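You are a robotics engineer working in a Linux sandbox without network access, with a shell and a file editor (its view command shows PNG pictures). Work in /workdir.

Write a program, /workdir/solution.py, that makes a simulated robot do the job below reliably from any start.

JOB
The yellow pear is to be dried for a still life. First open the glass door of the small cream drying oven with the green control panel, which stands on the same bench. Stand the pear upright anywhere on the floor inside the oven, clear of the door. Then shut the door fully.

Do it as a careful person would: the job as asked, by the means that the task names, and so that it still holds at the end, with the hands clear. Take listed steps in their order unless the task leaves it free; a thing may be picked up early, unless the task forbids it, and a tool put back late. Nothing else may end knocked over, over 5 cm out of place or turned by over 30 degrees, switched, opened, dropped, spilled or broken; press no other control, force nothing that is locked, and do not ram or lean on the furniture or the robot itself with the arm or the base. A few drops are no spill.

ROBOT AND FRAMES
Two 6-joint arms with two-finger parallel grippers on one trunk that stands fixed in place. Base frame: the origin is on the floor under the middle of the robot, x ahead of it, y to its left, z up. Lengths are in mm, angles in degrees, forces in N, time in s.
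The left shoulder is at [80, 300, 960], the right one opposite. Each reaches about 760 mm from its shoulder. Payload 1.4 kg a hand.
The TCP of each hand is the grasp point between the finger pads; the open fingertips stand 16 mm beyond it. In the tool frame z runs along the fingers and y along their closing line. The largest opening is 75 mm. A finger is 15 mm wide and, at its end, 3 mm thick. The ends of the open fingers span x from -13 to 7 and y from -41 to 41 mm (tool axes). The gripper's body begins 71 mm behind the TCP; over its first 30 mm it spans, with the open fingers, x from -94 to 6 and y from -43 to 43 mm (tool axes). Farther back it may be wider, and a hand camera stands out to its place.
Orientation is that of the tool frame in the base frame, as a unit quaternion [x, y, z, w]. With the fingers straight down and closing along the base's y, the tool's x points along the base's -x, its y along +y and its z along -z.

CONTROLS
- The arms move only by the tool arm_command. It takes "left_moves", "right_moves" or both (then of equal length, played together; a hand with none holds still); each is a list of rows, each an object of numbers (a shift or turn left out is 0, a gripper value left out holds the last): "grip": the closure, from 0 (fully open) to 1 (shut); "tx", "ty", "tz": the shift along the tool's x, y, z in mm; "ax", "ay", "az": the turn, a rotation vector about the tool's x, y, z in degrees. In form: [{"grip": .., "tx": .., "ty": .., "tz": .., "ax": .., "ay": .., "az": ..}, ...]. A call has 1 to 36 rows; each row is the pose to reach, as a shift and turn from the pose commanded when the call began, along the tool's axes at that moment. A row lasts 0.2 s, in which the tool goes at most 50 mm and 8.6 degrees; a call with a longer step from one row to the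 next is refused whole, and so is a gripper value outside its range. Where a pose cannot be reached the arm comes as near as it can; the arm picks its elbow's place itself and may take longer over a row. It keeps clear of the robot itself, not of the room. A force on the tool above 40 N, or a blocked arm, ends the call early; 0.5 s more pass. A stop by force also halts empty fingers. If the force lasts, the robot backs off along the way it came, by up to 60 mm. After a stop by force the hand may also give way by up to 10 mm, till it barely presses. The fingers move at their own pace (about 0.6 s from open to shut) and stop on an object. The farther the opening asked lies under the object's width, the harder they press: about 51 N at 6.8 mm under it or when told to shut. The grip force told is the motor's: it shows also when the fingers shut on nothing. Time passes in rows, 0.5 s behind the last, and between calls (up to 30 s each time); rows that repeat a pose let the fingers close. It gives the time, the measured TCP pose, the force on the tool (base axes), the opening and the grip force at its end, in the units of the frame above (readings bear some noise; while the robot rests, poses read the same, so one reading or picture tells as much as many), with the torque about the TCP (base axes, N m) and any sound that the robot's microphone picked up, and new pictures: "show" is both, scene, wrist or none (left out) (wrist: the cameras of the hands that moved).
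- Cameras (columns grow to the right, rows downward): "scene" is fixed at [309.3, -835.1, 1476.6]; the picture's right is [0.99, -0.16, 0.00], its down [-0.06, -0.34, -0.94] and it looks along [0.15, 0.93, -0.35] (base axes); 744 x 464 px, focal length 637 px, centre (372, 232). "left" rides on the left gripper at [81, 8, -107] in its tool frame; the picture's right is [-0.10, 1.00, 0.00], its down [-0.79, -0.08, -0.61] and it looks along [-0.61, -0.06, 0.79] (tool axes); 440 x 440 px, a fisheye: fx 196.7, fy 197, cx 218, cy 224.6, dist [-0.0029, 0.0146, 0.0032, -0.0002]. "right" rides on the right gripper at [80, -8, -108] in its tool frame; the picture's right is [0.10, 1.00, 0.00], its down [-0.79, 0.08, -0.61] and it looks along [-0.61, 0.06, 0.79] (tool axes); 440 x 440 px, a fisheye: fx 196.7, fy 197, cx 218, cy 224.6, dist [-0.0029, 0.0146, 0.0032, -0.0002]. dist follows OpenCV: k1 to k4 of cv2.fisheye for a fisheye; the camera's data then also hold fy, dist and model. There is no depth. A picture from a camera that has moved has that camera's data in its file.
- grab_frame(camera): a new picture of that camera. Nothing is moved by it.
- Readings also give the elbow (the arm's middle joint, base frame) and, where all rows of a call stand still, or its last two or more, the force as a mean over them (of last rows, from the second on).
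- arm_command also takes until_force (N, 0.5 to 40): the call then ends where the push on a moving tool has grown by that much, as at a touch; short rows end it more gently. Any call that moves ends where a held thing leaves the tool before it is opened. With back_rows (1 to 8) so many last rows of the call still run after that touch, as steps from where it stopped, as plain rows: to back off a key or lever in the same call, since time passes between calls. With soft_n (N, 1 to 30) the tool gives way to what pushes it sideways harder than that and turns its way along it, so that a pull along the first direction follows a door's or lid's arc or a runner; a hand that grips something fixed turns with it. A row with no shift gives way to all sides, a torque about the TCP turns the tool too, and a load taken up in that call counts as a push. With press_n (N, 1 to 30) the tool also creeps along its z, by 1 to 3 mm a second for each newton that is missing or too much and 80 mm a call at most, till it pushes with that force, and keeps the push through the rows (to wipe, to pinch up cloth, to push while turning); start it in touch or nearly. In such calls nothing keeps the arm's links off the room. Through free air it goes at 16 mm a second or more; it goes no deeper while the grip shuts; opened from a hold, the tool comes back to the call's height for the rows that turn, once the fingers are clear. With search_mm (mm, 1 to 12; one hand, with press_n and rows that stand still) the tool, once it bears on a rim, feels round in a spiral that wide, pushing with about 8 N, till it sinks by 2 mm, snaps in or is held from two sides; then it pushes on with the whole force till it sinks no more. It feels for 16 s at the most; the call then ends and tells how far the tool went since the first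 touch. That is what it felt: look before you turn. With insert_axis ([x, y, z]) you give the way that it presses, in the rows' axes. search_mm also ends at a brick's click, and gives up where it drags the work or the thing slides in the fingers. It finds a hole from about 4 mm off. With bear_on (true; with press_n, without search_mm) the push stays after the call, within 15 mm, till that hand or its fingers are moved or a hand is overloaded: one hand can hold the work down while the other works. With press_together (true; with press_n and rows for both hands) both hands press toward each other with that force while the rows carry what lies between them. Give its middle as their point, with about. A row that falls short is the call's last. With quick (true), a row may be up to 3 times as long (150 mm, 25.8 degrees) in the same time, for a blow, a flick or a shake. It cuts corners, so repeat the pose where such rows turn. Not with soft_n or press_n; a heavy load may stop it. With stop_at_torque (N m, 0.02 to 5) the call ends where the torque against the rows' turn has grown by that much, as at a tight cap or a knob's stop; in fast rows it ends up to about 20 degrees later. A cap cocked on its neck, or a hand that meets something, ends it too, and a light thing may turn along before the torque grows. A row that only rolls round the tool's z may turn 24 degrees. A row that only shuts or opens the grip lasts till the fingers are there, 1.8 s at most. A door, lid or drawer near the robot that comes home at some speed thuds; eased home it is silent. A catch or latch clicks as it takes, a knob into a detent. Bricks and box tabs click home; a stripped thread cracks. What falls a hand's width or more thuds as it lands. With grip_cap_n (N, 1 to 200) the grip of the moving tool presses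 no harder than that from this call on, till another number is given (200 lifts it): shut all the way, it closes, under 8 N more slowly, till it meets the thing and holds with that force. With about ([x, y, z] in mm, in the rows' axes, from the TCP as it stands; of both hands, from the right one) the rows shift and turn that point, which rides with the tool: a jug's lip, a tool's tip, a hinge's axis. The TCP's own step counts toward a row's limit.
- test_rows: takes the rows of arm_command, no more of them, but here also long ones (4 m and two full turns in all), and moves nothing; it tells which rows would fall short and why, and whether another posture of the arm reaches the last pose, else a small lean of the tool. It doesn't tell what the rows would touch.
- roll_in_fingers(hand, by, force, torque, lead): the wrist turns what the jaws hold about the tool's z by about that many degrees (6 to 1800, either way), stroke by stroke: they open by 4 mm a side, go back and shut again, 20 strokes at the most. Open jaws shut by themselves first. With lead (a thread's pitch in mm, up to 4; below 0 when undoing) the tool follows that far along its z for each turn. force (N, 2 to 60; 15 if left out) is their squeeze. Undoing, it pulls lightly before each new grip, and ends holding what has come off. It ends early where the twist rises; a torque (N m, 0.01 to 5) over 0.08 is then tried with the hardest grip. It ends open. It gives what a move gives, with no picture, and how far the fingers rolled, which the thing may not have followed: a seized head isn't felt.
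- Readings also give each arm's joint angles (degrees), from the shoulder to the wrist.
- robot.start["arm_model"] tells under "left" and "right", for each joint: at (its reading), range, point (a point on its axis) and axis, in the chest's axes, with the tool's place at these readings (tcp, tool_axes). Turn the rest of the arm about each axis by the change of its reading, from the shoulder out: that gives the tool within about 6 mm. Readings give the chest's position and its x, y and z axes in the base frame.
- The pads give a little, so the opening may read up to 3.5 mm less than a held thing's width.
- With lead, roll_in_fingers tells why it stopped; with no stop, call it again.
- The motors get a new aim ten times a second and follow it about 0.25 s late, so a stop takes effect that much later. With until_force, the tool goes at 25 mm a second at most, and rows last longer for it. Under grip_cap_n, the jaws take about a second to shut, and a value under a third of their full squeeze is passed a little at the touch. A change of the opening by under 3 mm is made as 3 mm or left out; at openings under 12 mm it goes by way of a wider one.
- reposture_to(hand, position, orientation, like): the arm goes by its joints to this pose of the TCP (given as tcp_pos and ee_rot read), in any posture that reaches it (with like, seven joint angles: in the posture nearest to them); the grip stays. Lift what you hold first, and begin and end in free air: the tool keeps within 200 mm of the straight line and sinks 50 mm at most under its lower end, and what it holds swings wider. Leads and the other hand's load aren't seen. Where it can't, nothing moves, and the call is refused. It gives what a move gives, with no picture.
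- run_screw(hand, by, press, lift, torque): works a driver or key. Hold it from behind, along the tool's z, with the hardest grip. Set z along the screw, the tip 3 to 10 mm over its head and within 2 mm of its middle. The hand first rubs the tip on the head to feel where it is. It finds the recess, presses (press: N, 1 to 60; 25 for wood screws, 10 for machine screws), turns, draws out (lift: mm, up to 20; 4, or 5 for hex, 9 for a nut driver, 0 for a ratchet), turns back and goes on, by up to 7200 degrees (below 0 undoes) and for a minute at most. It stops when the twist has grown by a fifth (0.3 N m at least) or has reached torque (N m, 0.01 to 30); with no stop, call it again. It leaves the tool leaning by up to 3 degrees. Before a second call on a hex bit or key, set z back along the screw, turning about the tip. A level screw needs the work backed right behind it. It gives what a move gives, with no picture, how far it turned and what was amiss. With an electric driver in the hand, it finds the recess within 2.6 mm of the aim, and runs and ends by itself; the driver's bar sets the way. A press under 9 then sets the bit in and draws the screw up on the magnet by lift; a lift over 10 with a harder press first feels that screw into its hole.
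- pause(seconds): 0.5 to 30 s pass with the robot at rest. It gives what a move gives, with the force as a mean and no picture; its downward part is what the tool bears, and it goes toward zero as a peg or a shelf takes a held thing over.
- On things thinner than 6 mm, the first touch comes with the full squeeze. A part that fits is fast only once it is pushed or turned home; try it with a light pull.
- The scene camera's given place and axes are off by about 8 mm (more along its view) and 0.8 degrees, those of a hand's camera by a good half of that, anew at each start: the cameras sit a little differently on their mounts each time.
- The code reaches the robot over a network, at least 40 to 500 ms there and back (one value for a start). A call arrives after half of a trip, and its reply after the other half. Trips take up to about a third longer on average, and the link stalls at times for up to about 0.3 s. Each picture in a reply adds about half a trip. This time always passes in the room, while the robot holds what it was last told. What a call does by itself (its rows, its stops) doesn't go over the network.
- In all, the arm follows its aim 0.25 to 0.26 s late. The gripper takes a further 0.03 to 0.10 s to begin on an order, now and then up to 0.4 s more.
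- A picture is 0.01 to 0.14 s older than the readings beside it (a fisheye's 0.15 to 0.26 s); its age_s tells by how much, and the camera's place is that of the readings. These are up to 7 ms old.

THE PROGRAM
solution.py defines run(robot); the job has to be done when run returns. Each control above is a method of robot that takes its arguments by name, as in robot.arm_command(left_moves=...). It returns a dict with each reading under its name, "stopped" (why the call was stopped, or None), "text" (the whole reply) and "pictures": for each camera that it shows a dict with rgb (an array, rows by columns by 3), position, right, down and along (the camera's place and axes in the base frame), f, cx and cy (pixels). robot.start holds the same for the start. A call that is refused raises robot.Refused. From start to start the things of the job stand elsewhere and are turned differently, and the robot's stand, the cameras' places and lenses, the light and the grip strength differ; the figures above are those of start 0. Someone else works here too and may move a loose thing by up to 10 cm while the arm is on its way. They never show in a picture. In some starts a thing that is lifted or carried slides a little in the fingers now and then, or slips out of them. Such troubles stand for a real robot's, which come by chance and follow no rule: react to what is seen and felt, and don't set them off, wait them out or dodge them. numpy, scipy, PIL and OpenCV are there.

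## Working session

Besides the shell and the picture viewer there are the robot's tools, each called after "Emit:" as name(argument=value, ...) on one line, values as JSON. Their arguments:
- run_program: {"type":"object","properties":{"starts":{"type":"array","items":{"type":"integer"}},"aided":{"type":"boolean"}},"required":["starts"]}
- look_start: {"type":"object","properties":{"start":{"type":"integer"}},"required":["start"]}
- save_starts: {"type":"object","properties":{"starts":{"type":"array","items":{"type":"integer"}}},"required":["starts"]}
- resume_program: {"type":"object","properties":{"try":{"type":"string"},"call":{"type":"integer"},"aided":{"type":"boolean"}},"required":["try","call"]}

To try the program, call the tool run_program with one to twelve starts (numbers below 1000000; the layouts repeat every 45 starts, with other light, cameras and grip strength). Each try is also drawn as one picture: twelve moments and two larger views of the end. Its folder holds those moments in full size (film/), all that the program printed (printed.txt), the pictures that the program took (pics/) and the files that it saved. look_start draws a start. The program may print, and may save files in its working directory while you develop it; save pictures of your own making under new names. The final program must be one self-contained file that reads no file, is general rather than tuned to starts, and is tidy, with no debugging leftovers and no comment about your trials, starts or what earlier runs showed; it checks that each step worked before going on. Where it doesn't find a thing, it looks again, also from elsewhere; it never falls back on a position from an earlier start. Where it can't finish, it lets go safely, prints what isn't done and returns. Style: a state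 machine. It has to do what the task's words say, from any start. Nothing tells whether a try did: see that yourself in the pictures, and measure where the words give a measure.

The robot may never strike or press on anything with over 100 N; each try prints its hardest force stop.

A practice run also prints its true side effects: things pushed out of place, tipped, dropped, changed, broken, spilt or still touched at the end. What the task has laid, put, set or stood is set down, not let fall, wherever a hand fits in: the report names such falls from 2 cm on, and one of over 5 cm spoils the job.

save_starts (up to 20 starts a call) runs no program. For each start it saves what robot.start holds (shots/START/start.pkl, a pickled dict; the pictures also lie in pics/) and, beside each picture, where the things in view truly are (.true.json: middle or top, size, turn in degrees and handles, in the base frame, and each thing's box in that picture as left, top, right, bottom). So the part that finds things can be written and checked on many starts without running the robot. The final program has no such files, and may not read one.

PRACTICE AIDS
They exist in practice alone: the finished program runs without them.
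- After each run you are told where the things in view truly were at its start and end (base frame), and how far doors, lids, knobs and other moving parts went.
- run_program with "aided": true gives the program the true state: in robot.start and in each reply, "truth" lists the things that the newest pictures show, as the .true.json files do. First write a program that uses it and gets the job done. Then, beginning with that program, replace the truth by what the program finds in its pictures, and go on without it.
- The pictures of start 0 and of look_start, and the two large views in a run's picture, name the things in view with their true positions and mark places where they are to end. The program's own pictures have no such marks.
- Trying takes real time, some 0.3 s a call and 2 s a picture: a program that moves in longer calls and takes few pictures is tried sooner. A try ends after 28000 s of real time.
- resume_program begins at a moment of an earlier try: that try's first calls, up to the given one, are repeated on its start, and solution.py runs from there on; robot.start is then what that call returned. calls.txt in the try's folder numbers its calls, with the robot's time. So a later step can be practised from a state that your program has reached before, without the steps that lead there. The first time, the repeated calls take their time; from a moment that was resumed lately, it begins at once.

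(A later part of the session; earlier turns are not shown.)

```bash
cd /workdir; cat src/80_job.py
```

```text
# ------------------------------------------------------------------- the job

OTHER = {"left": "right", "right": "left"}
PEAR_GRIP = 20  # N: enough to carry the pear, and gentle on it
BENCH_LIFT, OVEN_LIFT = 26.0, 18.0
FIRM_HOLD, LEAST_HOLD = 50.0, 20.0  # the fingers stand wider apart than this on its belly, and on its neck
FAR = 330.0
MOST_STATES, MOST_SETBACKS = 90, 10


class Impossible(Exception):
    """The job can't be finished."""


class Job:
    """The state machine: each state is a method that returns the next state."""

    def __init__(self, robot):
        self.robot, self.calibration = robot, Calibration(robot.start)
        self.arms = {hand: Arm(robot, hand, self.calibration) for hand in MIRROR}
        self.door, self.pear, self.held, self.held_width = 0.0, None, None, 0.0
        self.busy = self.stroke = self.transfer = self.site = None
        self.oven_found, self.pressed_home, self.views = False, True, {}
        for hand in MIRROR:
            self.calibration.see_fingers(View(robot.start, hand))

    def run(self):
        state, setbacks = self.find_oven, 0
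        try:
            for _ in range(MOST_STATES):
                note('STATE', state.__name__, self.arms['left'].reply['clock'])
                try:
                    state = state()
                except (Setback, self.robot.Refused) as setback:
                    print(f"Setback in {state.__name__}: {setback}")
                    state, setbacks = self.recover, setbacks + 1
                if state is None:
                    return print("Done: the pear stands in the oven and the door is shut.")
                if setbacks > MOST_SETBACKS and not self.holds_pear():
                    break
            raise Impossible("too many tries have failed")
        except Impossible as reason:
            self.give_up(reason)

    # ---- looking and getting about

    def space(self, hand, **changes):
        other = self.arms[OTHER[hand]]
        spheres = np.concatenate(arm_spheres(other.hand, other.joints(), FULL_OPENING))
        return Space(hand, self.calibration.oven(), spheres, self.arms[hand].opening(),
                     self.door, self.pear, self.held)._replace(**changes)

    def spaces(self, **changes):
        return [self.space(hand, **changes) for hand in MIRROR]

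    def lookout(self, hand, heading, slope=30):
        """The arm drawn in and raised, its camera facing this way."""
        tool = pose(turn("z", heading), ARM_FOOT[hand]) @ pose(pointing(0, slope), (230, 0, 160))
        return inverse(self.calibration.oven()) @ tool

    def travel(self, arm, goal, speed=FAST, headroom=200):
        for margin in (22, 12, 6):
            way = self.space(arm.hand).route(arm.aimed_tool(), goal, headroom, margin)
            if way is not None:
                arm.trim[:] = 0
                return arm.go(way, speed if margin > 20 else min(speed, CAREFUL))
        raise Setback(f"no free way for the {arm.hand} arm")

    def withdraw(self, arm):
        target = carry(self.calibration.oven(), (-100, -250, 0))
        goal = self.lookout(arm.hand, np.clip(bearing(target - ARM_FOOT[arm.hand]), -45, 45))
        if extent(difference(goal, arm.tool())) > 30:
            self.travel(arm, goal)
            arm.synchronise()

    def observe(self, arm):
        view = arm.look()
        note('observe', arm.hand, 'miss', difference(arm.tool(), arm.aimed_tool())[:3], 'corr', _correction(self, view))
        self.calibration.see_oven(view, self.door)
        return view

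    def sight_pear(self, views):
        """The resting pear's pose from the nearest of the views that show it, or None.
        A view from afar only confirms the known pose, unless it clearly differs."""
        sightings = [(norm(pear[:3, 3] - self.calibration.camera(view)[:3, 3]), pear) for view in views
                     for pear in [see_resting_pear(self.calibration, view)] if pear is not None]
        note('sight', [(int(d), str(p[:3, 3]), int(lean(p))) for d, p in sightings])
        distance, pear = min(sightings, key=lambda sighting: sighting[0], default=(0, None))
        if distance > FAR and self.pear is not None and displacement(pear, self.pear) < 0.06 * distance:
            return self.pear
        return pear

    def pear_is_in(self):
        return (self.pear is not None and lean(self.pear) < 15 and in_oven(self.pear[:3, 3])
                and self.pear[0, 3] > FRONT + PEAR_RADIUS + 2)

    def holds_pear(self):
        return self.held is not None and self.busy.opening() > LEAST_HOLD

    # ---- states

    def find_oven(self):
        for arm in self.arms.values():
            raised = pose(pointing(0, 72), ARM_FOOT[arm.hand] + (235, 0, 45))
            arm.go(straight(arm.aimed_tool(), raised, self.lookout(arm.hand, 0)), FAST)
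            arm.synchronise()
        for heading in (0, 40, -40):
            for arm in self.arms.values():
                if heading:
                    arm.go_straight(self.lookout(arm.hand, heading), FAST)
            self.oven_found = self.calibration.find_oven([arm.look() for arm in self.arms.values()])
            if self.oven_found:
                return self.survey
        raise Impossible("the oven wasn't found")

    def survey(self):
        """With both hands clear, sees how the door and the pear stand."""
        for arm in sorted(self.arms.values(), key=lambda arm: arm is not self.busy):
            self.withdraw(arm)
        self.busy = None
        self.views = {hand: self.observe(arm) for hand, arm in self.arms.items()}
        seen = see_door(self.calibration, self.views.values(), self.door, DOOR_STOP)
        note('door seen', seen, 'expected', self.door)
        if seen is not None and abs(seen - self.door) > 3:
            self.door, self.pressed_home = seen, False
        if self.pear_is_in() and self.door < 60:
            return self.decide
        pear = self.sight_pear(self.views.values())
        if pear is None:
            return self.search_pear
        self.pear = pear
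        return self.decide

    def search_pear(self):
        for arm in self.arms.values():
            self.busy = arm
            for heading, slope in ((0, 55), (-45, 55), (45, 55), (-20, 15), (20, 15)):
                self.travel(arm, self.lookout(arm.hand, heading, slope))
                pear = self.sight_pear([self.observe(arm)])
                if pear is not None:
                    self.pear = pear
                    self.withdraw(arm)
                    return self.decide
            self.withdraw(arm)
        self.pear = None
        raise Impossible("the pear wasn't found")

    def decide(self):
        if self.pear_is_in():
            return None if self.pressed_home else self.plan_door(0)
        wanted = opening_needed(self.spaces(pear=None), self.door)
        if wanted is None:
            raise Impossible("neither arm reaches into the oven")
        self.transfer = OVEN_SITE.transfer(self.spaces(door=wanted), self.pear, LEVEL_GRASPS)
        note('wanted', wanted, 'direct', self.transfer is not None)
        if self.transfer and wanted == self.door:
            return self.take_pear
        if self.transfer and clear_of_door(self.pear):
            return self.plan_door(wanted)
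        self.transfer = bench_transfer(self.spaces(), wanted, self.pear)
        if self.transfer:
            return self.take_pear
        if self.door > 0 and clear_of_door(self.pear) and bench_transfer(self.spaces(door=0), wanted, self.pear):
            return self.plan_door(0)
        raise Impossible("no hand can take the pear where it is")

    def plan_door(self, goal):
        self.stroke = best_stroke(self.spaces(), self.door, goal)
        if self.stroke is None:
            raise Impossible("no hand can move the door from where it is")
        note('stroke', self.stroke.hand, self.stroke.angles[[0, -1]], round(self.stroke.cost, 2))
        return self.take_handle

    def take_handle(self):
        arm = self.busy = self.arms[self.stroke.hand]
        arm.set_fingers(HANDLE_OPENING)
        for distance in HANDLE_STAND_OFF + np.array([0, 40, 20]):
            self.travel(arm, backed(self.stroke.tools[0], distance))
            view = arm.look()
            note('observe', arm.hand, 'corr', _correction(self, view))
            seen = self.door if self.calibration.see_oven(view, self.door) else None
            if self.door > 3:
                seen = see_door(self.calibration, [view], self.door, 8)
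            note('door near', seen, 'expected', self.door)
            if seen is not None:
                break
        else:
            self.calibration.doubt()
            raise Setback("the door doesn't show where it was")
        tools = door_pose(np.linspace(seen - self.door, 0, len(self.stroke.tools))) @ self.stroke.tools
        self.stroke, self.door = self.stroke._replace(tools=tools), seen
        arm.go_straight(tools[0], CAREFUL)
        arm.settle(3)
        arm.set_fingers(0)
        if not 5 < arm.opening() < 14:
            raise Setback("the fingers have missed the handle")
        if not self.pear_is_in():
            watching = self.arms[OTHER[arm.hand]]
            then, now = (see_resting_pear(self.calibration, view)
                         for view in (self.views[watching.hand], self.observe(watching)))
            if then is not None and now is not None and displacement(then, now) > 30 and not clear_of_door(now):
                raise Setback("the pear has been moved into the door's way")
        return self.swing_door

    def swing_door(self):
        arm, (_, angles, tools, _) = self.busy, self.stroke
        ajar, self.pressed_home, arm.heard = angles < 10, False, ""
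        turning_point = np.flatnonzero(ajar != ajar[0])[:1]
        try:
            for part in np.split(np.arange(len(angles)), turning_point):
                arm.go(straight(arm.aimed_tool(), *tools[part]), SLOW if ajar[part[0]] else CAREFUL)
            for depth, force in ((14, 22), (26, 34)) if angles[-1] == 0 else ():
                arm.follow(straight(arm.aimed_tool(), shifted(tools[-1], depth * X_AXIS)), 2.5, until_force=force)
                note('home', arm.tool()[:3, 3], arm.reply[arm.hand + '_ft_force'], arm.heard)
                if "click" in arm.heard:
                    break
        finally:
            handle = carry(arm.tool(), -HANDLE_DEPTH * Z_AXIS)
            self.door = max((bearing(HANDLE) - bearing(handle) + 90) % 360 - 90, 0)
            note('door by hand', round(self.door, 1), handle, arm.reply[arm.hand + '_ft_force'], arm.opening(), arm.reply['stopped'])
        if arm.opening() < 5:
            raise Setback("the handle has slipped from the fingers")
        if angles[-1] == 0 and self.door < 2:
            self.door, self.pressed_home = 0.0, True
        return self.let_go

    def take_pear(self):
        hand, pick, self.site = self.transfer
        arm = self.busy = self.arms[hand]
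        arm.set_fingers(FULL_OPENING)
        distances = [distance for distance in (130, STAND_OFF)
                     if self.space(hand, touching="pear").leeway(backed(pick, distance)[None]) > LEAST_LEEWAY]
        for distance in distances or [STAND_OFF]:
            self.travel(arm, backed(pick, distance))
            expected, pear = self.pear, self.sight_pear([self.observe(arm)])
            if pear is None:
                raise Setback("the pear isn't where it was")
            self.pear, pick = pear, pear @ inverse(expected) @ pick
            if displacement(pear, expected) > 25 or self.space(hand, pear=None).leeway(pick[None]) < 2:
                raise Setback("the pear is elsewhere than it was seen before")
        arm.go_straight(backed(pick, 36), CAREFUL)
        arm.settle(1.2)
        arm.go_straight(pick, SLOW)
        arm.settle(2)
        arm.set_fingers(0, PEAR_GRIP)
        note('gripped', arm.opening(), arm.reply[hand + '_gripper_force'], (inverse(arm.tool()) @ self.pear)[:3, 3], lean(self.pear))
        if not 54 < arm.opening() < 70:
            raise Setback("the fingers have missed the pear's belly")
        self.held, self.held_width = inverse(arm.tool()) @ self.pear, arm.opening()
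        self.held[1, 3], self.pear, arm.loaded = 0, None, True
        return self.carry_pear

    def check_grip(self, arm):
        """Sees how the pear sits in the fingers now; False if that is in doubt."""
        pear = see_held_pear(self.calibration, self.observe(arm), arm.tool() @ self.held)
        note('held', arm.opening(), pear is not None and difference(inverse(arm.tool()) @ pear, self.held))
        if pear is not None and self.holds_pear():
            self.held, self.held_width = inverse(arm.tool()) @ pear, arm.opening()
        return abs(arm.opening() - self.held_width) < 2

    def placing(self, arm):
        """Where the hand sets the pear down, as it now sits in the fingers."""
        if not self.check_grip(arm) or arm.opening() < FIRM_HOLD:
            raise Setback("the pear is slipping")
        grasp = inverse(self.held)
        grasp = pose(turn("z", -bearing(np.cross(grasp[:3, 1], Z_AXIS)))) @ grasp
        tilts = np.array([0, -3, 3, -6, 6, -10, 10])
        tools, merits = self.site.placings(self.space(arm.hand), pose(turn("y", tilts)) @ grasp)
        if merits.max() < 0:
            raise Setback("the pear sits askew in the fingers")
        best = np.where(merits < 0, -np.inf, merits - 0.7 * abs(tilts)).argmax()
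        note('placing', tools[best, :3, 3], tilts[best], merits.round())
        return tools[best]

    def carry_pear(self):
        arm = self.busy
        pear = arm.tool() @ self.held
        arm.go_straight(shifted(arm.aimed_tool(), max(BENCH_LIFT - height(pear), 0) * Z_AXIS), SLOW)
        place = self.placing(arm)
        if self.site is OVEN_SITE:
            before = shifted(place, 20 * Z_AXIS - (place[0, 3] + 50) * place[:3, 2] * [1, 1, 0] / place[0, 2])
            self.travel(arm, before, CAREFUL, headroom=0)
            self.travel(arm, shifted(self.placing(arm), OVEN_LIFT * Z_AXIS), CAREFUL, headroom=0)
        else:
            self.travel(arm, shifted(place, BENCH_LIFT * Z_AXIS), CAREFUL, headroom=20)
        return self.set_pear_down

    def set_pear_down(self):
        arm = self.busy
        place = self.placing(arm)
        arm.go_straight(shifted(place, 12 * Z_AXIS), SLOW)
        arm.settle(4)
        arm.go_straight(place, SLOW)
        note('down', difference(arm.tool(), place))
        arm.loaded = False
        arm.go_straight(place, 4)
        note('unloaded', difference(arm.tool(), place))
        for _ in range(4):
            level = arm.tool()[2, 3]
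            arm.go_straight(shifted(arm.aimed_tool(), -6 * Z_AXIS), 4)
            note('lower', difference(arm.tool(), place))
            if level - arm.tool()[2, 3] < 3:
                break
        self.pear, self.held = arm.tool() @ self.held, None
        self.let_go()
        self.pear = self.sight_pear([self.observe(arm)])
        return self.survey

    def recover(self):
        """After a setback, a pear that is still firm in the fingers is first set down on the bench."""
        if not self.oven_found:
            return self.find_oven
        if self.holds_pear() and self.busy.opening() > FIRM_HOLD and self.site is not REFUGE:
            self.site = REFUGE
            return self.carry_pear
        return self.let_go

    def let_go(self):
        """Frees the hand that has been at work and draws it back a little.
        A pear that still hangs in the fingers is lowered first."""
        arm = self.busy
        if arm is None:
            return self.survey
        arm.loaded = False
        if self.holds_pear() and self.check_grip(arm):
            drop = max(height(arm.tool() @ self.held), 0) + 2
            arm.follow(straight(arm.tool(), shifted(arm.tool(), -drop * Z_AXIS)), SLOW, until_force=15)
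        self.held = None
        if arm.shut:
            at_handle = norm(arm.tool()[:3, 3] - carry(door_pose(self.door), HANDLE)) < 50
            arm.follow(arm.tool()[None], SLOW)
            arm.set_fingers(HANDLE_OPENING if at_handle else FULL_OPENING)
        back = backed(arm.aimed_tool(), STAND_OFF)
        if self.space(arm.hand).leeway(back[None]) > 0:
            arm.go_straight(back, SLOW * 1.5)
        return self.survey

    def give_up(self, reason):
        try:
            self.let_go()
            if self.busy is not None:
                self.withdraw(self.busy)
        except (Setback, self.robot.Refused) as setback:
            print(f"The hand couldn't be drawn back: {setback}")
        undone = ["the pear doesn't stand in the oven"] * (not self.pear_is_in())
        undone += ["the door isn't shut"] * (not self.pressed_home)
        print(f"Not done, as {reason}: {' and '.join(undone) or 'the end state is unchecked'}.")


def run(robot):
    Job(robot).run()
```

```bash
cd /workdir; cat src/40_sight.py src/42_door.py src/50_room.py
```

```text
# -------------------------------------------------- finding the oven and hands

def tool_reading(reply, hand):
    """The joint angles and the tool's base-frame pose, as the motors tell them."""
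    rotation = Rotation.from_quat(reply[hand + "_ee_rot"]).as_matrix()
    return np.delete(reply[hand + "_joint angles"], 2), pose(rotation, reply[hand + "_tcp_pos"])


class View(Picture):
    """A hand camera's picture with the readings that go with it."""

    def __init__(self, reply, hand):
        super().__init__(reply["pictures"][hand])
        self.hand, self.reading = hand, tool_reading(reply, hand)
        self.opening = reply[hand + "_gripper_width"]

    def covered(self, camera, parts):
        mask = np.zeros(self.outside.shape, np.uint8)
        for points in parts:
            cv2.fillConvexPoly(mask, cv2.convexHull(self.project(camera, points).round().astype(np.int32)), 1)
        return mask > 0


class Calibration:
    """A Kalman estimate of the oven's place and of each arm's joint offsets and
    camera mount, corrected by the edges of the oven and of the fingers."""

    OVEN = slice(0, 4)
    JOINTS = {"left": slice(4, 10), "right": slice(16, 22)}
    MOUNT = {"left": slice(10, 16), "right": slice(22, 28)}
    UNKNOWN = np.diag([80, 80, 80, 10] + 2 * [0.7, 0.8, 0.7, 2.5, 2.0, 2.5, 4.5, 3.5, 6.0, 0.5, 0.6, 0.5]) ** 2
    SLACK = np.diag([0.9, 0.9, 0.9, 0.2, 0.2, 0.2]) ** 2

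    def __init__(self, start):
        self.state, self.covariance = np.zeros(28), self.UNKNOWN
        views = [View(start, hand) for hand in MIRROR]
        self.given_mount = {view.hand: inverse(view.reading[1]) @ view.given_pose for view in views}
        self.last_joints = {view.hand: view.reading[0] for view in views}

    def oven(self, state=None):
        *position, yaw = (self.state if state is None else state)[self.OVEN]
        return pose(turn("z", yaw), position)

    def offsets(self, hand):
        return self.state[self.JOINTS[hand]]

    def mount(self, hand, state=None):
        return nudged(self.given_mount[hand], (self.state if state is None else state)[self.MOUNT[hand]])

    def tool(self, hand, reading, state=None):
        """The tool's true pose in the oven's frame."""
        joints, as_read = reading
        offsets = (self.state if state is None else state)[self.JOINTS[hand]]
        return (inverse(self.oven(state)) @ forward(hand, joints + offsets)
                @ inverse(forward(hand, joints)) @ as_read)

    def camera(self, view, state=None):
        return self.tool(view.hand, view.reading, state) @ self.mount(view.hand, state)

    def own_hand(self, view):
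        return grown(view.covered(self.mount(view.hand), gripper_parts(view.opening)), 3)

    def doubt(self):
        """Opens the estimate to large corrections again."""
        self.covariance = self.covariance + 0.1 * self.UNKNOWN

    def correct(self, predict, picture, edges, hidden, guesses):
        """Fits the edges from each guess and takes the best fit into the estimate, if it is sound.
        Returns how many edge points agree with it, or 0."""
        def linearised(state):
            camera = predict(state)
            slope = np.array([difference(predict(state + 0.01 * e), camera) for e in np.eye(28)]).T / 0.01
            return camera, slope, slope @ self.covariance @ slope.T + self.SLACK

        camera, slope, spread = linearised(self.state)
        step, information, agreeing, share = max(
            (edges.fit(picture, camera, spread, hidden, guess) for guess in guesses), key=lambda fit: fit[2])
        if agreeing < 40 or share < 0.68 or step @ np.linalg.solve(spread, step) > 60:
            return 0
        seen, change = nudged(camera, step), np.zeros(28)
        for _ in range(4):
            camera, slope, spread = linearised(self.state + change)
            gain = self.covariance @ slope.T @ np.linalg.inv(spread)
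            change = gain @ (difference(seen, camera) + slope @ change)
        remaining = np.linalg.inv(np.linalg.inv(spread) + information)
        self.state = self.state + change
        self.covariance = self.covariance - gain @ (spread - remaining) @ gain.T
        return agreeing

    def see_fingers(self, view):
        edges, mount = finger_edges(view.hand), self.mount(view.hand)
        slopes = view.slopes(2, view.outside)
        shifts = np.array(grid(*[np.arange(-16, 17, 2)] * 2)).T
        guesses = []
        for depth in (-12, -4, 4, 12):
            step = np.r_[mount[:3, 2] * depth, 0, 0, 0]
            shift = shifts[edges.agreement(view, nudged(mount, step), slopes, shifts).mean(1).argmax()]
            guesses.append(step - np.r_[mount[:3, :2] @ shift * 0.6, 0, 0, 0])
        return self.correct(lambda state: self.mount(view.hand, state), view, edges, view.outside, guesses)

    def see_oven(self, view, door):
        """Corrects the estimate by a view of the oven with its door at about this angle."""
        travel = abs(view.reading[0] - self.last_joints[view.hand])
        self.last_joints[view.hand] = view.reading[0]
        drift = np.zeros(28)
        drift[self.JOINTS[view.hand]] = 0.05 + 0.004 * travel
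        self.covariance = self.covariance + np.diag(drift ** 2)
        camera = self.camera(view)
        hidden = view.outside | self.own_hand(view) | grown(view.pear_coloured, 3)
        if door > 0:
            leaf = box_outline((HANDLE[0], -DOOR_WIDTH, DOOR_BOTTOM), (DOOR_THICKNESS, 0, DOOR_TOP))
            hidden |= view.covered(camera, [carry(door_pose(door), leaf)])
        edges, slopes = oven_edges(camera[:3, 3], door == 0), view.slopes(2, hidden)
        steps = np.array(grid([0], [0], [0], np.arange(-6, 7, 3), *[np.linspace(-9, 9, 13)] * 2)).T
        merits = [edges.agreement(view, nudged(camera, step), slopes, np.zeros((1, 2))).mean() for step in steps]
        guesses = [np.zeros(6), *steps[np.argsort(merits)[-3:]]]
        return self.correct(lambda state: self.camera(view, state), view, edges, hidden, guesses)

    def find_oven(self, views):
        """Tries the oven's outline at every green patch, distance and turn; True if one fits."""
        shifts, trials = np.array(grid(*[np.arange(-16, 17, 2)] * 2)).T, []
        for view in views:
            camera = self.oven() @ self.camera(view)
            hidden = view.outside | self.own_hand(view)
            slopes = view.slopes(2, hidden)
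            green = cv2.blur((view.panel_coloured() & ~hidden).astype(np.float32), (15, 41))
            for _ in range(6):
                _, most, _, middle = cv2.minMaxLoc(green)
                if most < 0.2:
                    break
                cv2.ellipse(green, middle, (20, 50), 0, 0, 360, 0, -1)
                for distance, slant in zip(*grid(np.geomspace(300, 1100, 16), np.arange(-60, 61, 10))):
                    def place(pixel):
                        ray = view.rays(camera, pixel)
                        yaw = bearing(ray) + slant
                        return np.r_[camera[:3, 3] + distance * ray - turn("z", yaw) @ PANEL_MIDDLE, yaw]

                    eye = inverse(self.oven(place(middle))) @ camera
                    merit = oven_edges(eye[:3, 3], True).agreement(view, eye, slopes, shifts).mean(1)
                    trials.append((merit.max(), place(middle + shifts[merit.argmax()]), view))
        state, covariance = self.state, self.covariance

        def attempt(place, view):
            self.state, self.covariance = np.r_[place, state[len(place):]], covariance
            return self.see_oven(view, 0), self.state[self.OVEN], view

        fits = [attempt(place, view) for _, place, view in sorted(trials, key=lambda trial: -trial[0])[:8]]
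        if fits and attempt(*max(fits, key=lambda fit: fit[0])[1:])[0] > 100:
            return True
        self.state, self.covariance = state, covariance
        return False


# ---------------------------------------------------------- finding the door

DOOR_ANGLES = np.arange(0, DOOR_STOP + 1, 0.5)


def door_evidence(calibration, view):
    """For each door angle, how much of the door's outline lies on edges in the view,
    and how many points of that outline are in sight."""
    camera, hidden = calibration.camera(view), view.outside | calibration.own_hand(view)
    smooth = cv2.GaussianBlur(view.rgb, (0, 0), 0.8) / view.level
    gradient = np.stack(np.gradient(smooth, axis=(1, 0)), -1).reshape(*hidden.shape, 6)
    evidence = []
    for angle in DOOR_ANGLES:
        eye = inverse(door_pose(angle)) @ camera
        pixels, normals = door_outline(eye[:3, 3]).seen(view, eye)
        shown = ~lookup(hidden, pixels, True)
        slopes = np.array([map_coordinates(layer, pixels[shown].T[::-1], order=1)
                           for layer in np.moveaxis(gradient, 2, 0)]).T.reshape(-1, 3, 2)
        across = norm((slopes * normals[shown, None]).sum(-1))
        along = norm((slopes * normals[shown, None, ::-1] * [1, -1]).sum(-1))
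        evidence.append((np.tanh((across - 2 * along).clip(0) / 0.06).sum(), shown.sum()))
    return np.array(evidence).T


def see_door(calibration, views, expected, within):
    """The door's angle, sought so many degrees round the expected one; None if it doesn't show."""
    on_edges, in_sight = sum(door_evidence(calibration, view) for view in views)
    off = abs(DOOR_ANGLES - expected)
    merits = (on_edges / (in_sight + 15) + 0.08 * np.exp(-(off / 4) ** 2)) * (off <= within)
    return DOOR_ANGLES[merits.argmax()] if merits.max() > 0.5 else None


# ------------------------------------------------------------- keeping clear

# Spheres (x, y, z, radius) that cover the robot's parts, each in its link's frame.
FINGER_SPHERES = np.array([(0.5, 1, 11, 5), (0, 3, -3, 6), (-13, 3, -3, 6), (-2, 5, -20, 8), (-24, 5, -20, 8),
                           (-4, 9, -40, 11), (-35, 8, -40, 11), (-6, 12, -58, 13), (-45, 10, -56, 13),
                           (-80, 8, -58, 13)], float)
HAND_SPHERES = np.array([(x, y, -89, 21) for x in (-75, -44, -13) for y in (-32, 0, 32)]
                        + [(-44, 0, z, 35) for z in (-125, -160, -195)]
                        + [(x, 0, -117, 10) for x in (5, 25, 45, 65)], float)
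CAMERA_SPHERE = np.array([88.0, -8, -116, 18])
WRIST_SPHERES = np.array([(0, 0, 0, 38), (-62, 0, 70, 42), (-30, 0, 35, 35)], float)
FOREARM_SPHERES = np.array([(0, 0, 0, 48), (-60, 0, 0, 88)] + [(-60, 0, z, 41) for z in range(80, 245, 40)], float)
UPPER_SPHERES = np.array([(0, 0, z, 42) for z in range(20, 264, 50)], float)

# Boxes (low corner, high corner): in the oven's frame, the door's and the base frame.
BENCH_BOXES = np.array([
    [(BENCH_EDGE, -2000, -70), (600, 2000, 0)],
    [(BENCH_EDGE - 25, -2000, -900), (600, 2000, -70)],                          # drawers
    [(FRONT, OVEN_RIGHT, 0), (316, OVEN_LEFT, FLOOR)],
    [(FRONT, OVEN_RIGHT, CEILING), (316, OVEN_LEFT, OVEN_HEIGHT)],
    [(FRONT, CHAMBER_LEFT, 0), (316, OVEN_LEFT, OVEN_HEIGHT)],
    [(FRONT, OVEN_RIGHT, 0), (316, CHAMBER_RIGHT, OVEN_HEIGHT)],
    [(CHAMBER_BACK, OVEN_RIGHT, 0), (316, OVEN_LEFT, OVEN_HEIGHT)],
    [(-10, -395, 65), (FRONT, -335, 200)],                                       # controls
    [(-150, 230, 0), (400, 700, 150)],                                           # neighbours on the bench
    [(-200, -1000, 0), (400, -630, 450)]])
DOOR_BOXES = np.array([[(0, -DOOR_WIDTH, DOOR_BOTTOM), (DOOR_THICKNESS, 0, DOOR_TOP)],
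                       [(-41, -301, 118), (-31, -291, 222)],                     # the handle and its posts
                       [(-41, -301, 118), (0, -291, 132)], [(-41, -301, 208), (0, -291, 222)]])
TRUNK_BOXES = np.array([[(-70, -480, 0), (180, 480, 900)], [(-65, -40, 0), (15, 40, 1900)]], float)


def placed(frame, spheres):
    points = carry(frame, spheres[:, :3])
    return np.concatenate([points, np.broadcast_to(spheres[:, 3:], points.shape[:-1] + (1,))], -1)


def box_gaps(spheres, frame, boxes):
    """The distance of each sphere from the nearest box."""
    points = carry(inverse(frame), spheres[..., :3]).astype(np.float32)
    gaps = []
    for low, high in boxes.astype(np.float32):
        x, y, z = (np.maximum(low[k] - points[..., k], points[..., k] - high[k]) for k in range(3))
        outside = np.sqrt(np.maximum(x, 0) ** 2 + np.maximum(y, 0) ** 2 + np.maximum(z, 0) ** 2)
        gaps.append(outside + np.minimum(np.maximum(np.maximum(x, y), z), 0))
    return np.min(gaps, 0) - spheres[..., 3]


def sphere_gaps(spheres, others):
    """The distance of each sphere from the nearest of the others."""
    return np.min([norm(spheres[..., :3] - other[..., None, :3]) - other[..., None, 3]
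                   for other in np.moveaxis(others, -2, 0)], 0) - spheres[..., 3]


def arm_spheres(hand, joints, opening):
    """The spheres of the fingers, the hand, the forearm and the upper arm, in the base frame."""
    upper, fore, wrist, tool = link_frames(hand, joints)
    finger = FINGER_SPHERES + [0, opening / 2, 0, 0]
    body = np.vstack([HAND_SPHERES, CAMERA_SPHERE * [1, MIRROR[hand], 1, 1]])
    return (placed(tool, np.vstack([finger, finger * [1, -1, 1, 1]])),
            np.concatenate([placed(tool, body), placed(wrist, WRIST_SPHERES)], -2),
            placed(fore, FOREARM_SPHERES), placed(upper, UPPER_SPHERES))


class Space(NamedTuple):
    """What one arm has to keep clear of. Its fingers may be meant to touch the
    "door" or the "pear"; held is the pear's pose in the tool frame."""

    hand: str
    oven: np.ndarray
    other_arm: np.ndarray
    opening: float
    door: float
    pear: np.ndarray = None
    held: np.ndarray = None
    touching: str = ""

    def joints(self, tools):
        return solve_joints(self.hand, self.oven @ tools)

    def leeway(self, tools):
        """For each tool pose, the least gap in mm, with the room left in the joints counted as a gap."""
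        joints = self.joints(tools)
        spare_reach = 516 * (1 - np.cos(np.radians(joints[:, 2] - STRETCHED_ELBOW) / 2))
        leeway = np.minimum(10 + 5 * np.minimum(joints - JOINT_LOW, JOINT_HIGH - joints).min(-1), 2 * spare_reach)
        valid = leeway > 0
        if valid.any():
            door = np.broadcast_to(self.door, valid.shape)[valid]
            leeway[valid] = np.minimum(leeway[valid], self.gaps(joints[valid], door))
        return leeway

    def gaps(self, joints, door):
        fingers, hand, forearm, upper_arm = arm_spheres(self.hand, joints, self.opening)
        parts = [fingers, hand, forearm]
        if self.held is not None:
            parts.append(placed(forward(self.hand, joints) @ self.held, PEAR_SPHERES))
        moving, count = np.concatenate(parts, -2), fingers.shape[-2]
        everything = np.concatenate([moving, upper_arm], -2)
        from_door = box_gaps(everything, self.oven @ door_pose(door), DOOR_BOXES)
        if self.touching == "door":
            from_door[:, :count] += np.tile((FINGER_SPHERES[:, 2] + 20).clip(0, 25), 2)
        gaps = [from_door, box_gaps(everything, self.oven, BENCH_BOXES),
                box_gaps(moving, np.eye(4), TRUNK_BOXES) - 10,
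                sphere_gaps(moving, self.other_arm) - 20, sphere_gaps(hand, upper_arm) - 10]
        if self.held is not None:
            gaps.append(carry(inverse(self.oven), parts[-1][..., :3])[..., :1, 0] - BENCH_EDGE - 15)  # over the bench
        if self.pear is not None:
            near = moving[:, count:] if self.touching == "pear" else moving
            gaps.append(sphere_gaps(near, placed(self.oven @ self.pear, PEAR_SPHERES)))
        return np.concatenate(gaps, -1).min(-1)

    def route(self, start, goal, headroom=200, margin=22):
        """Tool poses from start to goal through free air, or None. The way keeps the
        margin where the ends allow it, and rises over them by the headroom at most."""
        direct = straight(start, goal)
        ends = direct[[0, -1]]
        at_ends = self.leeway(ends) - 1.5

        def free(tools):
            away = norm(tools[:, None, :3, 3] - ends[:, :3, 3])
            return self.leeway(tools) >= np.minimum(margin, (at_ends + 0.1 * away).min(1))

        def passable(tools):
            return (abs(np.diff(self.joints(tools), axis=0)) < 12).all() and free(tools).all()

        if passable(direct):
            return direct
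        random = np.random.default_rng(0)
        by_joints = inverse(self.oven) @ forward(self.hand, np.linspace(*self.joints(ends), len(direct)))
        along = (random.uniform(-0.3, 1.3, 1500).clip(0, 1) * (len(direct) - 1)).astype(int)
        steps = random.normal(0, [150, 150, 130, 0, 0, 35], (1500, 6)) * random.uniform(0.1, 1, (1500, 1))
        vias = nudged(np.array([direct, by_joints])[np.arange(1500) % 2, along], steps)
        vias[:, 2, 3] = vias[:, 2, 3].clip(ends[:, 2, 3].min(), ends[:, 2, 3].max() + headroom)
        nodes = np.concatenate([ends, vias[free(vias)][:160]])
        costs = np.array([extent(difference(nodes, node)) + 50 for node in nodes])
        checked = set()
        for _ in range(900):
            distances, previous = dijkstra(costs, indices=1, return_predecessors=True)
            if np.isinf(distances[0]):
                break
            chain = [0]
            while chain[-1] != 1:
                chain.append(previous[chain[-1]])
            for a, b in set(zip(chain, chain[1:])) - checked:
                if not passable(straight(nodes[a], nodes[b])):
                    costs[a, b] = costs[b, a] = 0
                    break
                checked.add((a, b))
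            else:
                return straight(*nodes[chain])
        return None
```

```bash
cd /workdir; cat src/60_plans.py src/70_arm.py
```

```text
# --------------------------------------------------------------------- plans

LEAST_LEEWAY = 8.0
WIDE_OPEN = 108.0
HANDLE_OPENING, HANDLE_DEPTH, HANDLE_STAND_OFF = 36.0, 3.0, 55.0


class Stroke(NamedTuple):
    """One hand's move with the door: the tool's poses for a row of door angles."""

    hand: str
    angles: np.ndarray
    tools: np.ndarray
    cost: float


def plan_stroke(space, start, goal):
    """The stroke that takes the door by its handle farthest from start toward goal, or None.
    The hand keeps its slope and swivels about the handle's bar where the arm needs it."""
    angles = np.linspace(start, goal, int(abs(goal - start) / 3) + 2)
    swivels, slopes, heights = np.arange(-48, 101, 4.0), (5, 15, 25, 35), (160, 175)
    shape = len(angles), len(slopes) * len(heights), len(swivels)
    angle, slope, height, swivel = grid(angles, slopes, heights, swivels)
    spots = np.c_[np.tile(HANDLE[:2], (len(angle), 1)), height]
    tools = backed(door_pose(angle) @ pose(pointing(swivel, slope), spots), -HANDLE_DEPTH)
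    space = space._replace(door=angle, opening=HANDLE_OPENING, touching="door")
    holding, apart = (np.where(leeway >= LEAST_LEEWAY, np.exp(-leeway.clip(0) / 8), np.inf).reshape(shape)
                      for leeway in (space.leeway(tools), space.leeway(backed(tools, HANDLE_STAND_OFF))))
    holding += 0.05 * (swivel.reshape(shape) / 90) ** 2
    change = np.subtract.outer(swivels, swivels) / 4
    change = np.where(abs(change) <= 1, 0.02 * abs(change), np.inf)
    totals = [3 * apart[0] + holding[0]]
    for costs in holding[1:]:
        totals.append((totals[-1][:, None] + change).min(-1) + costs)
    ends = np.array(totals) + 3 * apart
    reached = np.flatnonzero(np.isfinite(ends).any((1, 2)))
    if len(angles) - 1 not in reached:
        reached = reached[:-2]  # short of the arm's limits, so that a hand can take over there
    last = max(reached, default=0)
    if last == 0:
        return None
    style, index = np.unravel_index(ends[last].argmin(), shape[1:])
    chain = [index]
    for total in totals[last - 1::-1]:
        chain.insert(0, (total[style] + change[chain[0]]).argmin())
    tools = tools.reshape(shape + (4, 4))[np.arange(last + 1), style, chain]
    return Stroke(space.hand, angles[:last + 1], tools, ends[last].min() / (last + 6))


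def best_stroke(spaces, start, goal):
    """Of the two hands' strokes, the one that gets nearest to the goal most easily."""
    strokes = filter(None, [plan_stroke(space, start, goal) for space in spaces])
    return min(strokes, key=lambda stroke: abs(goal - stroke.angles[-1]) + 40 * stroke.cost, default=None)


def widest_opening(spaces, door):
    """How far the hands can open the door between them."""
    while door < WIDE_OPEN - 3 and (stroke := best_stroke(spaces, door, WIDE_OPEN)):
        door = stroke.angles[-1]
    return door


def grasps_at(pitches):
    """The tool's poses in the pear's frame, with the fingers round its belly."""
    return backed(pose(pointing(0, pitches), -2 * Z_AXIS), 3)


LEVEL_GRASPS = grasps_at(np.arange(15, 46, 2.5))
ALL_GRASPS = grasps_at(np.arange(-255, 46, 7.5))  # all round, but for the stem
SPINS = pose(turn("z", np.arange(0, 360, 10)))
STAND_OFF = 60.0


def best_of(tools, merits, axis):
    best = np.expand_dims(merits.argmax(axis), (axis, -2, -1))
    return np.take_along_axis(tools, best, axis).squeeze(axis), merits.max(axis)


def holds(space, pears, grasps):
    """For each pose of the pear and each grasp: the tool's pose round the pear's axis that
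    suits the arm best, and its merit, which is under 0 where the open hand doesn't fit."""
    space = space._replace(opening=FULL_OPENING, pear=None, held=None)
    tools = pears[:, None, None] @ SPINS @ grasps[:, None]
    flat = tools.reshape(-1, 4, 4)
    leeway = space.leeway(flat)
    fits = leeway >= LEAST_LEEWAY
    leeway[fits] = np.minimum(leeway[fits], space.leeway(backed(flat[fits], STAND_OFF)))
    swivel = space.joints(flat)[:, 4] - 90
    merits = np.where(leeway >= LEAST_LEEWAY, 10 + np.minimum(leeway, 22) - (swivel / 25) ** 2, -1)
    return best_of(tools, merits.reshape(tools.shape[:3]), 2)


class Transfer(NamedTuple):
    """Which hand takes the pear, in what pose, and to which site."""

    hand: str
    pick: np.ndarray
    site: "Site"


class Site(NamedTuple):
    """Poses in which the pear may be set down, each with a penalty."""

    pears: np.ndarray
    penalties: np.ndarray

    def placings(self, space, grasps):
        """For each grasp, the best tool pose for setting the pear down here, and its merit."""
        tools, merits = holds(space, self.pears, grasps)
        return best_of(tools, np.where(merits < 0, -1, 100 + merits - self.penalties[:, None]), 0)

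    def picks(self, space, pears, grasps):
        """For each pose of the pear, the best tool pose for taking it here, and its merit."""
        onward = self.placings(space, grasps)[1]
        usable = onward >= min(onward.max(), 0)
        tools, merits = holds(space, pears, grasps[usable])
        return best_of(tools, np.where(np.minimum(merits, onward[usable]) < 0, -1, merits + onward[usable]), 1)

    def transfer(self, spaces, pear, grasps):
        """The best way to bring the pear here in one go, or None."""
        picks = {space.hand: self.picks(space, pear[None], grasps) for space in spaces}
        hand = max(picks, key=lambda hand: picks[hand][1][0])
        tools, merits = picks[hand]
        return Transfer(hand, tools[0], self) if merits[0] >= 0 else None

    def way_station(self, spaces, site, grasps):
        """The part of another site from which the pear can be brought here in one go, or None.
        Poses are favoured whose neighbours do as well."""
        merits = np.max([self.picks(space, site.pears, grasps)[1] for space in spaces], 0)
        usable = merits >= 0
        if not usable.any():
            return None
        marks = carry(site.pears, [(0, 0, 0), (0, 0, 60)]).reshape(-1, 6)
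        near = norm(marks[:, None] - marks) < 22
        doubtful = near @ ~usable / near.sum(1)
        return Site(site.pears[usable], (site.penalties + merits.max() - merits + 8 * doubtful)[usable].clip(0, 60))


def clear_of_door(pears):
    """Whether the pear lies outside the circle that the door sweeps."""
    spheres = placed(pears, PEAR_SPHERES)
    return (norm(spheres[..., :2]) - spheres[..., 3]).min(-1) > DOOR_WIDTH + 21


def oven_site():
    x, y = grid([58, 65, 72, 80, 90], np.arange(-225, -104, 20))
    return Site(pose(position=np.c_[x, y, np.full(len(x), FLOOR + BELLY)]), 0.006 * (95 - x) ** 2 + 0.03 * abs(y + 158))


def bench_site(inset, headings=None):
    """Spots on the bench beside the door's sweep, so far in from its edge. The pear
    stands there, or it lies with its stem toward one of the headings."""
    x, y, heading = grid(BENCH_EDGE + np.array(inset), np.arange(-385, -294, 30), [0] if headings is None else headings)
    spots = np.c_[x, y, np.full(len(x), BELLY)]
    pears = pose(position=spots) if headings is None else lying(spots, heading)
    clear = clear_of_door(shifted(pears, 20 * Y_AXIS))
    return Site(pears[clear], 0.1 * (BENCH_EDGE + 90 - x[clear]).clip(0) + 0.01 * abs(y[clear] + 340))


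OVEN_SITE = oven_site()
STANDING_SITE = bench_site([58, 72, 86, 105, 130])
LYING_SITE = bench_site([100, 140], np.arange(0, 360, 15))
REFUGE = Site(np.concatenate([STANDING_SITE.pears, LYING_SITE.pears]),
              np.r_[STANDING_SITE.penalties, LYING_SITE.penalties + 30])


def opening_needed(spaces, door):
    """The door's angle at which the pear is best put in; None if no arm reaches into the oven."""
    widest = widest_opening(spaces, door)
    angles = [door] + [angle for angle in widest - np.arange(12, -1, -4) if angle > door]
    merits = np.array([max(OVEN_SITE.placings(space._replace(door=angle), LEVEL_GRASPS)[1].max() for space in spaces)
                       for angle in angles])
    good = merits >= np.maximum(merits.max() - np.where(np.arange(len(angles)) == 0, 3, 0.1), 0)
    return angles[good.argmax()] if good.any() else None


def bench_transfer(spaces, door_open, pear):
    """For a pear that can't go straight into the oven, a move on the bench that brings it nearer to that:
    standing it where a hand can take it in, or else laying it so that it can be stood there. Or None."""
    standing = OVEN_SITE.way_station([space._replace(door=door_open) for space in spaces], STANDING_SITE, LEVEL_GRASPS)
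    if standing is None:
        return None
    transfer = standing.transfer(spaces, pear, LEVEL_GRASPS) or standing.transfer(spaces, pear, ALL_GRASPS)
    if transfer is None and (turning := standing.way_station(spaces, LYING_SITE, ALL_GRASPS)):
        return turning.transfer(spaces, pear, ALL_GRASPS)
    return transfer


# -------------------------------------------------------------------- moving

FAST, CAREFUL, SLOW = 36.0, 18.0, 7.0  # mm in a row of 0.2 s
JOINT_LEVER = np.array([6.0, 10, 6, 5, 0, 0])  # mm that a degree of each joint counts as
FRICTION_LAG = np.array([0.2, 0.55, 0.4, 0.5, 0.3, 0.25])  # degrees that each joint stops short
PEAR_SAG = np.array([0, 0.1, 0.1, 0.37, 0.37, 0.37])  # degrees that it gives, per mm/degree of lever


class Setback(Exception):
    """A step didn't work out; the program lets go, looks again and decides anew."""


class Arm:
    """Moves one hand through poses given in the oven's frame."""

    def __init__(self, robot, hand, calibration):
        self.robot, self.hand, self.calibration = robot, hand, calibration
        self.reply, self.heard, self.shut, self.loaded = robot.start, "", False, False
        self.aimed_joints, self.command = self.reading()
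        self.rub, self.trim = np.zeros((2, 6))

    def reading(self):
        return tool_reading(self.reply, self.hand)

    def joints(self):
        return self.reading()[0] + self.calibration.offsets(self.hand)

    def tool(self):
        return self.calibration.tool(self.hand, self.reading())

    def aimed_tool(self):
        return self.calibration.tool(self.hand, (self.aimed_joints, forward(self.hand, self.aimed_joints)))

    def opening(self):
        return self.reply[self.hand + "_gripper_width"]

    def synchronise(self):
        """Makes the pose that the arm stands in its commanded one, which rows count from."""
        here = self.reply
        self.aimed_joints, self.command = self.reading()
        self.rub, self.trim = np.zeros((2, 6))
        self.reply = self.robot.reposture_to(hand=self.hand, position=here[self.hand + "_tcp_pos"],
                                             orientation=here[self.hand + "_ee_rot"],
                                             like=here[self.hand + "_joint angles"])

    def send(self, commands, extra=(), **options):
        """Plays base-frame poses as rows; returns why the robot stopped on the way, if it did."""
        rows = [dict(zip(("tx", "ty", "tz", "ax", "ay", "az"), step.tolist()), **dict(extra))
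                for step in difference(inverse(self.command) @ commands, np.eye(4))]
        self.reply = self.robot.arm_command(**{self.hand + "_moves": rows}, **options)
        self.command, stopped = commands[-1], self.reply["stopped"]
        self.heard += self.reply.get("heard") or ""
        if stopped:
            self.synchronise()
        return stopped

    def follow(self, tools, speed, **options):
        """Goes through the poses, easing in and out and never turning a joint fast, so that the soft
        arm doesn't swing. Each joint's command leads by what friction and the pear's weight take away."""
        joints = solve_joints(self.hand, self.calibration.oven() @ tools) - self.calibration.offsets(self.hand)
        changes = np.diff(joints, axis=0, prepend=self.aimed_joints[None])
        leads = np.zeros(joints.shape) + self.trim
        for lead, change in zip(leads, changes):
            self.rub = (self.rub + 5 * change).clip(-FRICTION_LAG, FRICTION_LAG)
            lead += self.rub
        if self.loaded:
            heights = forward(self.hand, joints[:, None] + np.eye(7, 6))[..., 2, 3]
            leads += PEAR_SAG * (heights[:, :6] - heights[:, 6:])
        self.aimed_joints = joints[-1]
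        commands = forward(self.hand, (joints + leads).clip(JOINT_LOW - 2, JOINT_HIGH + 2))
        commands = np.concatenate([self.command[None], commands])
        steps = difference(commands[1:], commands[:-1])
        progress = np.r_[0, np.cumsum(np.maximum(extent(steps), abs(changes * JOINT_LEVER).max(1)) + 1e-6)]
        legs = int(progress[-1] / speed / 32) + 1
        rows = np.arange(1, int(progress[-1] / speed / legs) + 5)
        paces = np.minimum(rows, rows[::-1]).clip(0, 4)
        for leg in range(legs):
            shares = (leg + np.cumsum(paces) / paces.sum()) / legs
            at = np.interp(shares * progress[-1], progress, np.arange(len(commands)))
            index = at.astype(int).clip(0, len(steps) - 1)
            stopped = self.send(nudged(commands[index], steps[index] * (at - index)[:, None]), **options)
            if stopped:
                return stopped
        return None

    def go(self, tools, speed):
        stopped = self.follow(tools, speed)
        if stopped:
            raise Setback(f"the {self.hand} arm was {stopped}")

    def go_straight(self, goal, speed):
        self.go(straight(self.aimed_tool(), goal), speed)

    def settle(self, sideways):
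        """Makes up for what the soft joints have fallen short, till the tool is within so many
        mm of its aim along the fingers' closing line and within 4 mm otherwise."""
        goal, joints = self.aimed_tool(), self.aimed_joints
        for _ in range(3):
            miss = (inverse(goal) @ self.tool())[:3, 3]
            if abs(miss[1]) < sideways and norm(miss) < 4:
                return
            self.aimed_joints = self.reading()[0]
            self.trim = (self.trim + 0.8 * (joints - self.aimed_joints)).clip(-2, 2)
            self.go(goal[None], SLOW)

    def set_fingers(self, opening, force=200):
        self.shut = opening == 0
        self.send(np.repeat(self.command[None], 4, 0), {"grip": 1 - opening / FULL_OPENING}, grip_cap_n=force)

    def look(self):
        self.send(np.repeat(self.command[None], 2, 0), show="wrist")
        return View(self.reply, self.hand)
```

```bash
cd /workdir; cat dev/build.py dev/lib.py dev/near.py dev/hv.py dev/resume.py dev/n.sh; ls runs | tail -40
```

```text
import sys,glob,re
mode=sys.argv[1] if len(sys.argv)>1 else 'dev'
src=''.join(open(f).read() for f in sorted(glob.glob('/workdir/src/*.py')))
if mode=='final':
    src=re.sub(r'(?m)^ *note\(.*\n','',src)
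else:
    for extra in sys.argv[2:]: src+='\n\n'+open(extra).read()
    src+=open('/workdir/dev/wrap.py').read()
compile(src,'solution.py','exec')
open('/workdir/solution.py','w').write(src)
print(len(src.splitlines()),'lines')
import glob,pickle,sys,time
for f in sorted(glob.glob('/workdir/src/[1-8]*.py')): exec(compile(open(f).read(),f,'exec'))
np.set_printoptions(precision=1,suppress=True,linewidth=170)
sys.path.insert(0,'/workdir/dev')
from mont import mont
def show(pic,camera,pts,z=1,col=(0,255,0),im=None,flip=True):
    if im is None: im=cv2.resize(pic.rgb[...,::-1].clip(0,255).astype(np.uint8),None,fx=z,fy=z,interpolation=cv2.INTER_CUBIC)
    elif flip: im=im[::-1,::-1].copy()
    for u in pic.project(camera,np.asarray(pts,float)): cv2.circle(im,tuple(((u+.5)*z-.5).round().astype(int).clip(-9999,9999).tolist()),1 if z>1 else 0,col,-1)
    return im[::-1,::-1].copy() if flip else im
def note(*a): print(*a)
class Run:
    def __init__(s,name):
        s.dir=sorted(glob.glob(f'/workdir/runs/*{name}'))[-1];d=pickle.load(open(s.dir+'/log.pkl','rb'));s.start,s.log=d['start'],d['log']
    def cal(s,i):
        c=Calibration(s.start);e=next(e for e in s.log[i:i+2]+s.log[i-1::-1] if 'state' in e);c.state=e['state'].copy();c.covariance=e['cov'].copy()
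        c.last_joints={h:tool_reading(s.log[i-1]['r'],h)[0] for h in MIRROR};return c
    def view(s,i):
        r=s.log[i-1]['r'];return View(r,next(h for h in r['pictures'] if h!='scene'))
    def pics(s): return [i+1 for i,e in enumerate(s.log) if set(e['r'].get('pictures',{}))-{'scene'}]
    def truth(s,i,name):
        t=s.log[i-1]['r'].get('truth') or []
        if isinstance(t,dict): t=t['things']
        return next((x for x in t if x['name']==name),None)
def crop(im,c,h):
    x,y=np.clip(np.round(c).astype(int),h,im.shape[0]-h);return im[y-h:y+h,x-h:x+h]
import sys;sys.path.insert(0,'/workdir/dev')
from lib import *
from indep import true_oven
import os
def collect(names):
    rows=pickle.load(open('/workdir/dev/near.pkl','rb')) if os.path.exists('/workdir/dev/near.pkl') else {}
    for n in names:
        R=Run(n);O=true_oven(R);S=pickle.load(open(R.dir+'/replay.pkl','rb')) if os.path.exists(R.dir+'/replay.pkl') else {}
        for i in R.pics():
            t=R.truth(i,'pear')
            if t is None or i+1>=len(R.log) or i<10: continue
            r=R.log[i-1]['r'];h=next(h for h in r['pictures'] if h!='scene')
            c=R.cal(i+1)
            if i in S: c.state=S[i][0]
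            v=R.view(i);T=carry(inverse(O),t['centre'])-[0,0,18.5*np.cos(np.radians(t['tilt']))]
            if norm(T-c.camera(v)[:3,3])<300 and t['tilt']<30:
                if R.log[i-1]['stack'][0] in('take_pear','carry_pear','set_pear_down'): rows[n,i]=dict(r={k:x for k,x in r.items() if k!='truth'},h=h,state=c.state,mount=c.given_mount,T=T,tilt=t['tilt'],held=45<v.opening<70)
    pickle.dump(rows,open('/workdir/dev/near.pkl','wb'));print(len(rows))
def load(row):
    c=Calibration.__new__(Calibration);c.state=row['state'];c.given_mount=row['mount'];return c,View(row['r'],row['h'])
def test():
    out=[];hd=[]
    for k,row in pickle.load(open('/workdir/dev/near.pkl','rb')).items():
        c,v=load(row);T=row['T'];eye=c.camera(v)[:3,3];u=unit(T-eye)
        if row['held']:
            p,m=max([p.fit(pose(position=T+[3,0,-3]),np.array([6,6,6,4,4,4]),False) for p in yellow_patches(c,v)[:2]],key=lambda f:f[1])
        else: p,m=max([f for p in yellow_patches(c,v) for f in p.resting_fits()],key=lambda f:f[1],default=(np.eye(4),0))
        e=p[:3,3]-T
        (hd if row['held'] else out).append((k,[norm(T-eye),u[2]*100,m*10,e@u,e@unit(np.cross(Z_AXIS,u)),e[2],lean(p)-row['tilt']]))
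    for name,o in (("rest",[x for x in out if x[0][0]!="016_start1"]),("held",[x for x in hd if x[0][0]>"02"])):
        a=np.array([x[1] for x in o]);print(name,len(a),'mean',a.mean(0),'sd',a.std(0),'minmerit',a[:,2].min().round(1))
        for j in np.argsort(-abs(a[:,3]-np.median(a[:,3])))[:5]: print('   ',o[j][0],a[j])
if __name__=='__main__':
    collect(sys.argv[1:]) if sys.argv[1:] else test()
import sys;sys.path.insert(0,'/workdir/dev')
from lib import *
from indep import true_oven
ims=[]
for a in sys.argv[2:]:
    n,i=a.split(':');i=int(i);R=Run(n);c=R.cal(i+1);v=R.view(i);cam=c.camera(v);P=yellow_patches(c,v);z=2
    t=R.truth(i,'pear');T=carry(inverse(true_oven(R)),t['centre'])-[0,0,18.5]
    im=cv2.resize((v.rgb[...,::-1].clip(0,255)/255)**.7*255,None,fx=z,fy=z,interpolation=cv2.INTER_CUBIC).clip(0,255).astype(np.uint8)
    def outline(m,col):
        cv2.drawContours(im,cv2.findContours(cv2.resize(m.view(np.uint8),None,fx=z,fy=z,interpolation=0),cv2.RETR_LIST,cv2.CHAIN_APPROX_NONE)[0],-1,col,1)
    for q in P: outline(q.blob,(255,0,255))
    if 45<v.opening<70: b=see_held_pear(c,v,pose(position=T))
    else: b=see_resting_pear(c,v)
    if b is not None: outline(v.covered(cam,carry(b,PEAR_SLICES)),(0,255,0));print(a,b[:3,3]-T,lean(b).round(),t['tilt'])
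    ims.append(crop(im,v.project(cam,T+[0,0,18])*z,170)[::-1,::-1].copy())
mont(ims,int(sys.argv[1]),labels=[a[4:] for a in sys.argv[2:]])
# usage: resume.py RUN CALL STATE  -> builds solution.py that continues from there with the logged calibration
import sys,pickle,base64,subprocess;sys.path.insert(0,'/workdir/dev')
from lib import *
R=Run(sys.argv[1]);i=int(sys.argv[2]);e=R.log[i];c=R.cal(i)
import os
if os.path.exists(R.dir+'/replay.pkl'):
    S=pickle.load(open(R.dir+'/replay.pkl','rb'));k=max(k for k in S if k<=i);c.state,c.covariance=S[k]
start={k:v for k,v in R.start.items() if k=='truth'}
blob=base64.b64encode(pickle.dumps(dict(cal=c.__dict__,door=e['door'],start=start))).decode()
open('/tmp/resume_extra.py','w').write(f'''
import pickle as _p,base64 as _b
_D=_p.loads(_b.b64decode({blob!r}))
def _cinit(self,start): self.__dict__.update(_D['cal'])
Calibration.__init__=_cinit
Calibration.see_fingers=lambda s,v:0
_View=View
def _init0(self,robot):
    global View
    View=lambda *a:None
    _init00(self,robot);View=_View
    robot.start.update(_D['start']);self.door=_D['door'];self.oven_found=True;self.pressed_home=self.door==0
    for arm in self.arms.values(): arm.synchronise()
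    self.find_oven=self.{sys.argv[3] if len(sys.argv)>3 else 'survey'}
_init00=Job.__init__
Job.__init__=_init0
''')
subprocess.run('python /workdir/dev/build.py dev /tmp/resume_extra.py',shell=True)
#!/bin/bash
# brief notes of a run
f=$(ls -d /workdir/runs/*$1 | tail -1)/notes.txt
grep -vE "${2:-observe|STATE (decide|survey|let_go)}" $f | sed 's/  */ /g; s/\[ /[/g' | cut -c1-${3:-170}
009_start19
010_start0
011_start0
012_start0
013_start0
014_start0
015_start0
015_start1
015_start16
016_start1
016_start17
016_start18
016_start2
016_start20
016_start21
016_start3
016_start5
017_start1
018_start1
019_start1
020_start1
020_start17
020_start2
020_start3
021_start1
022_start17
023_start24
023_start4
023_start6
023_start7
023_start8
023_start9
024_start10
024_start11
024_start12
024_start13
024_start14
024_start15
024_start19
024_start22
```

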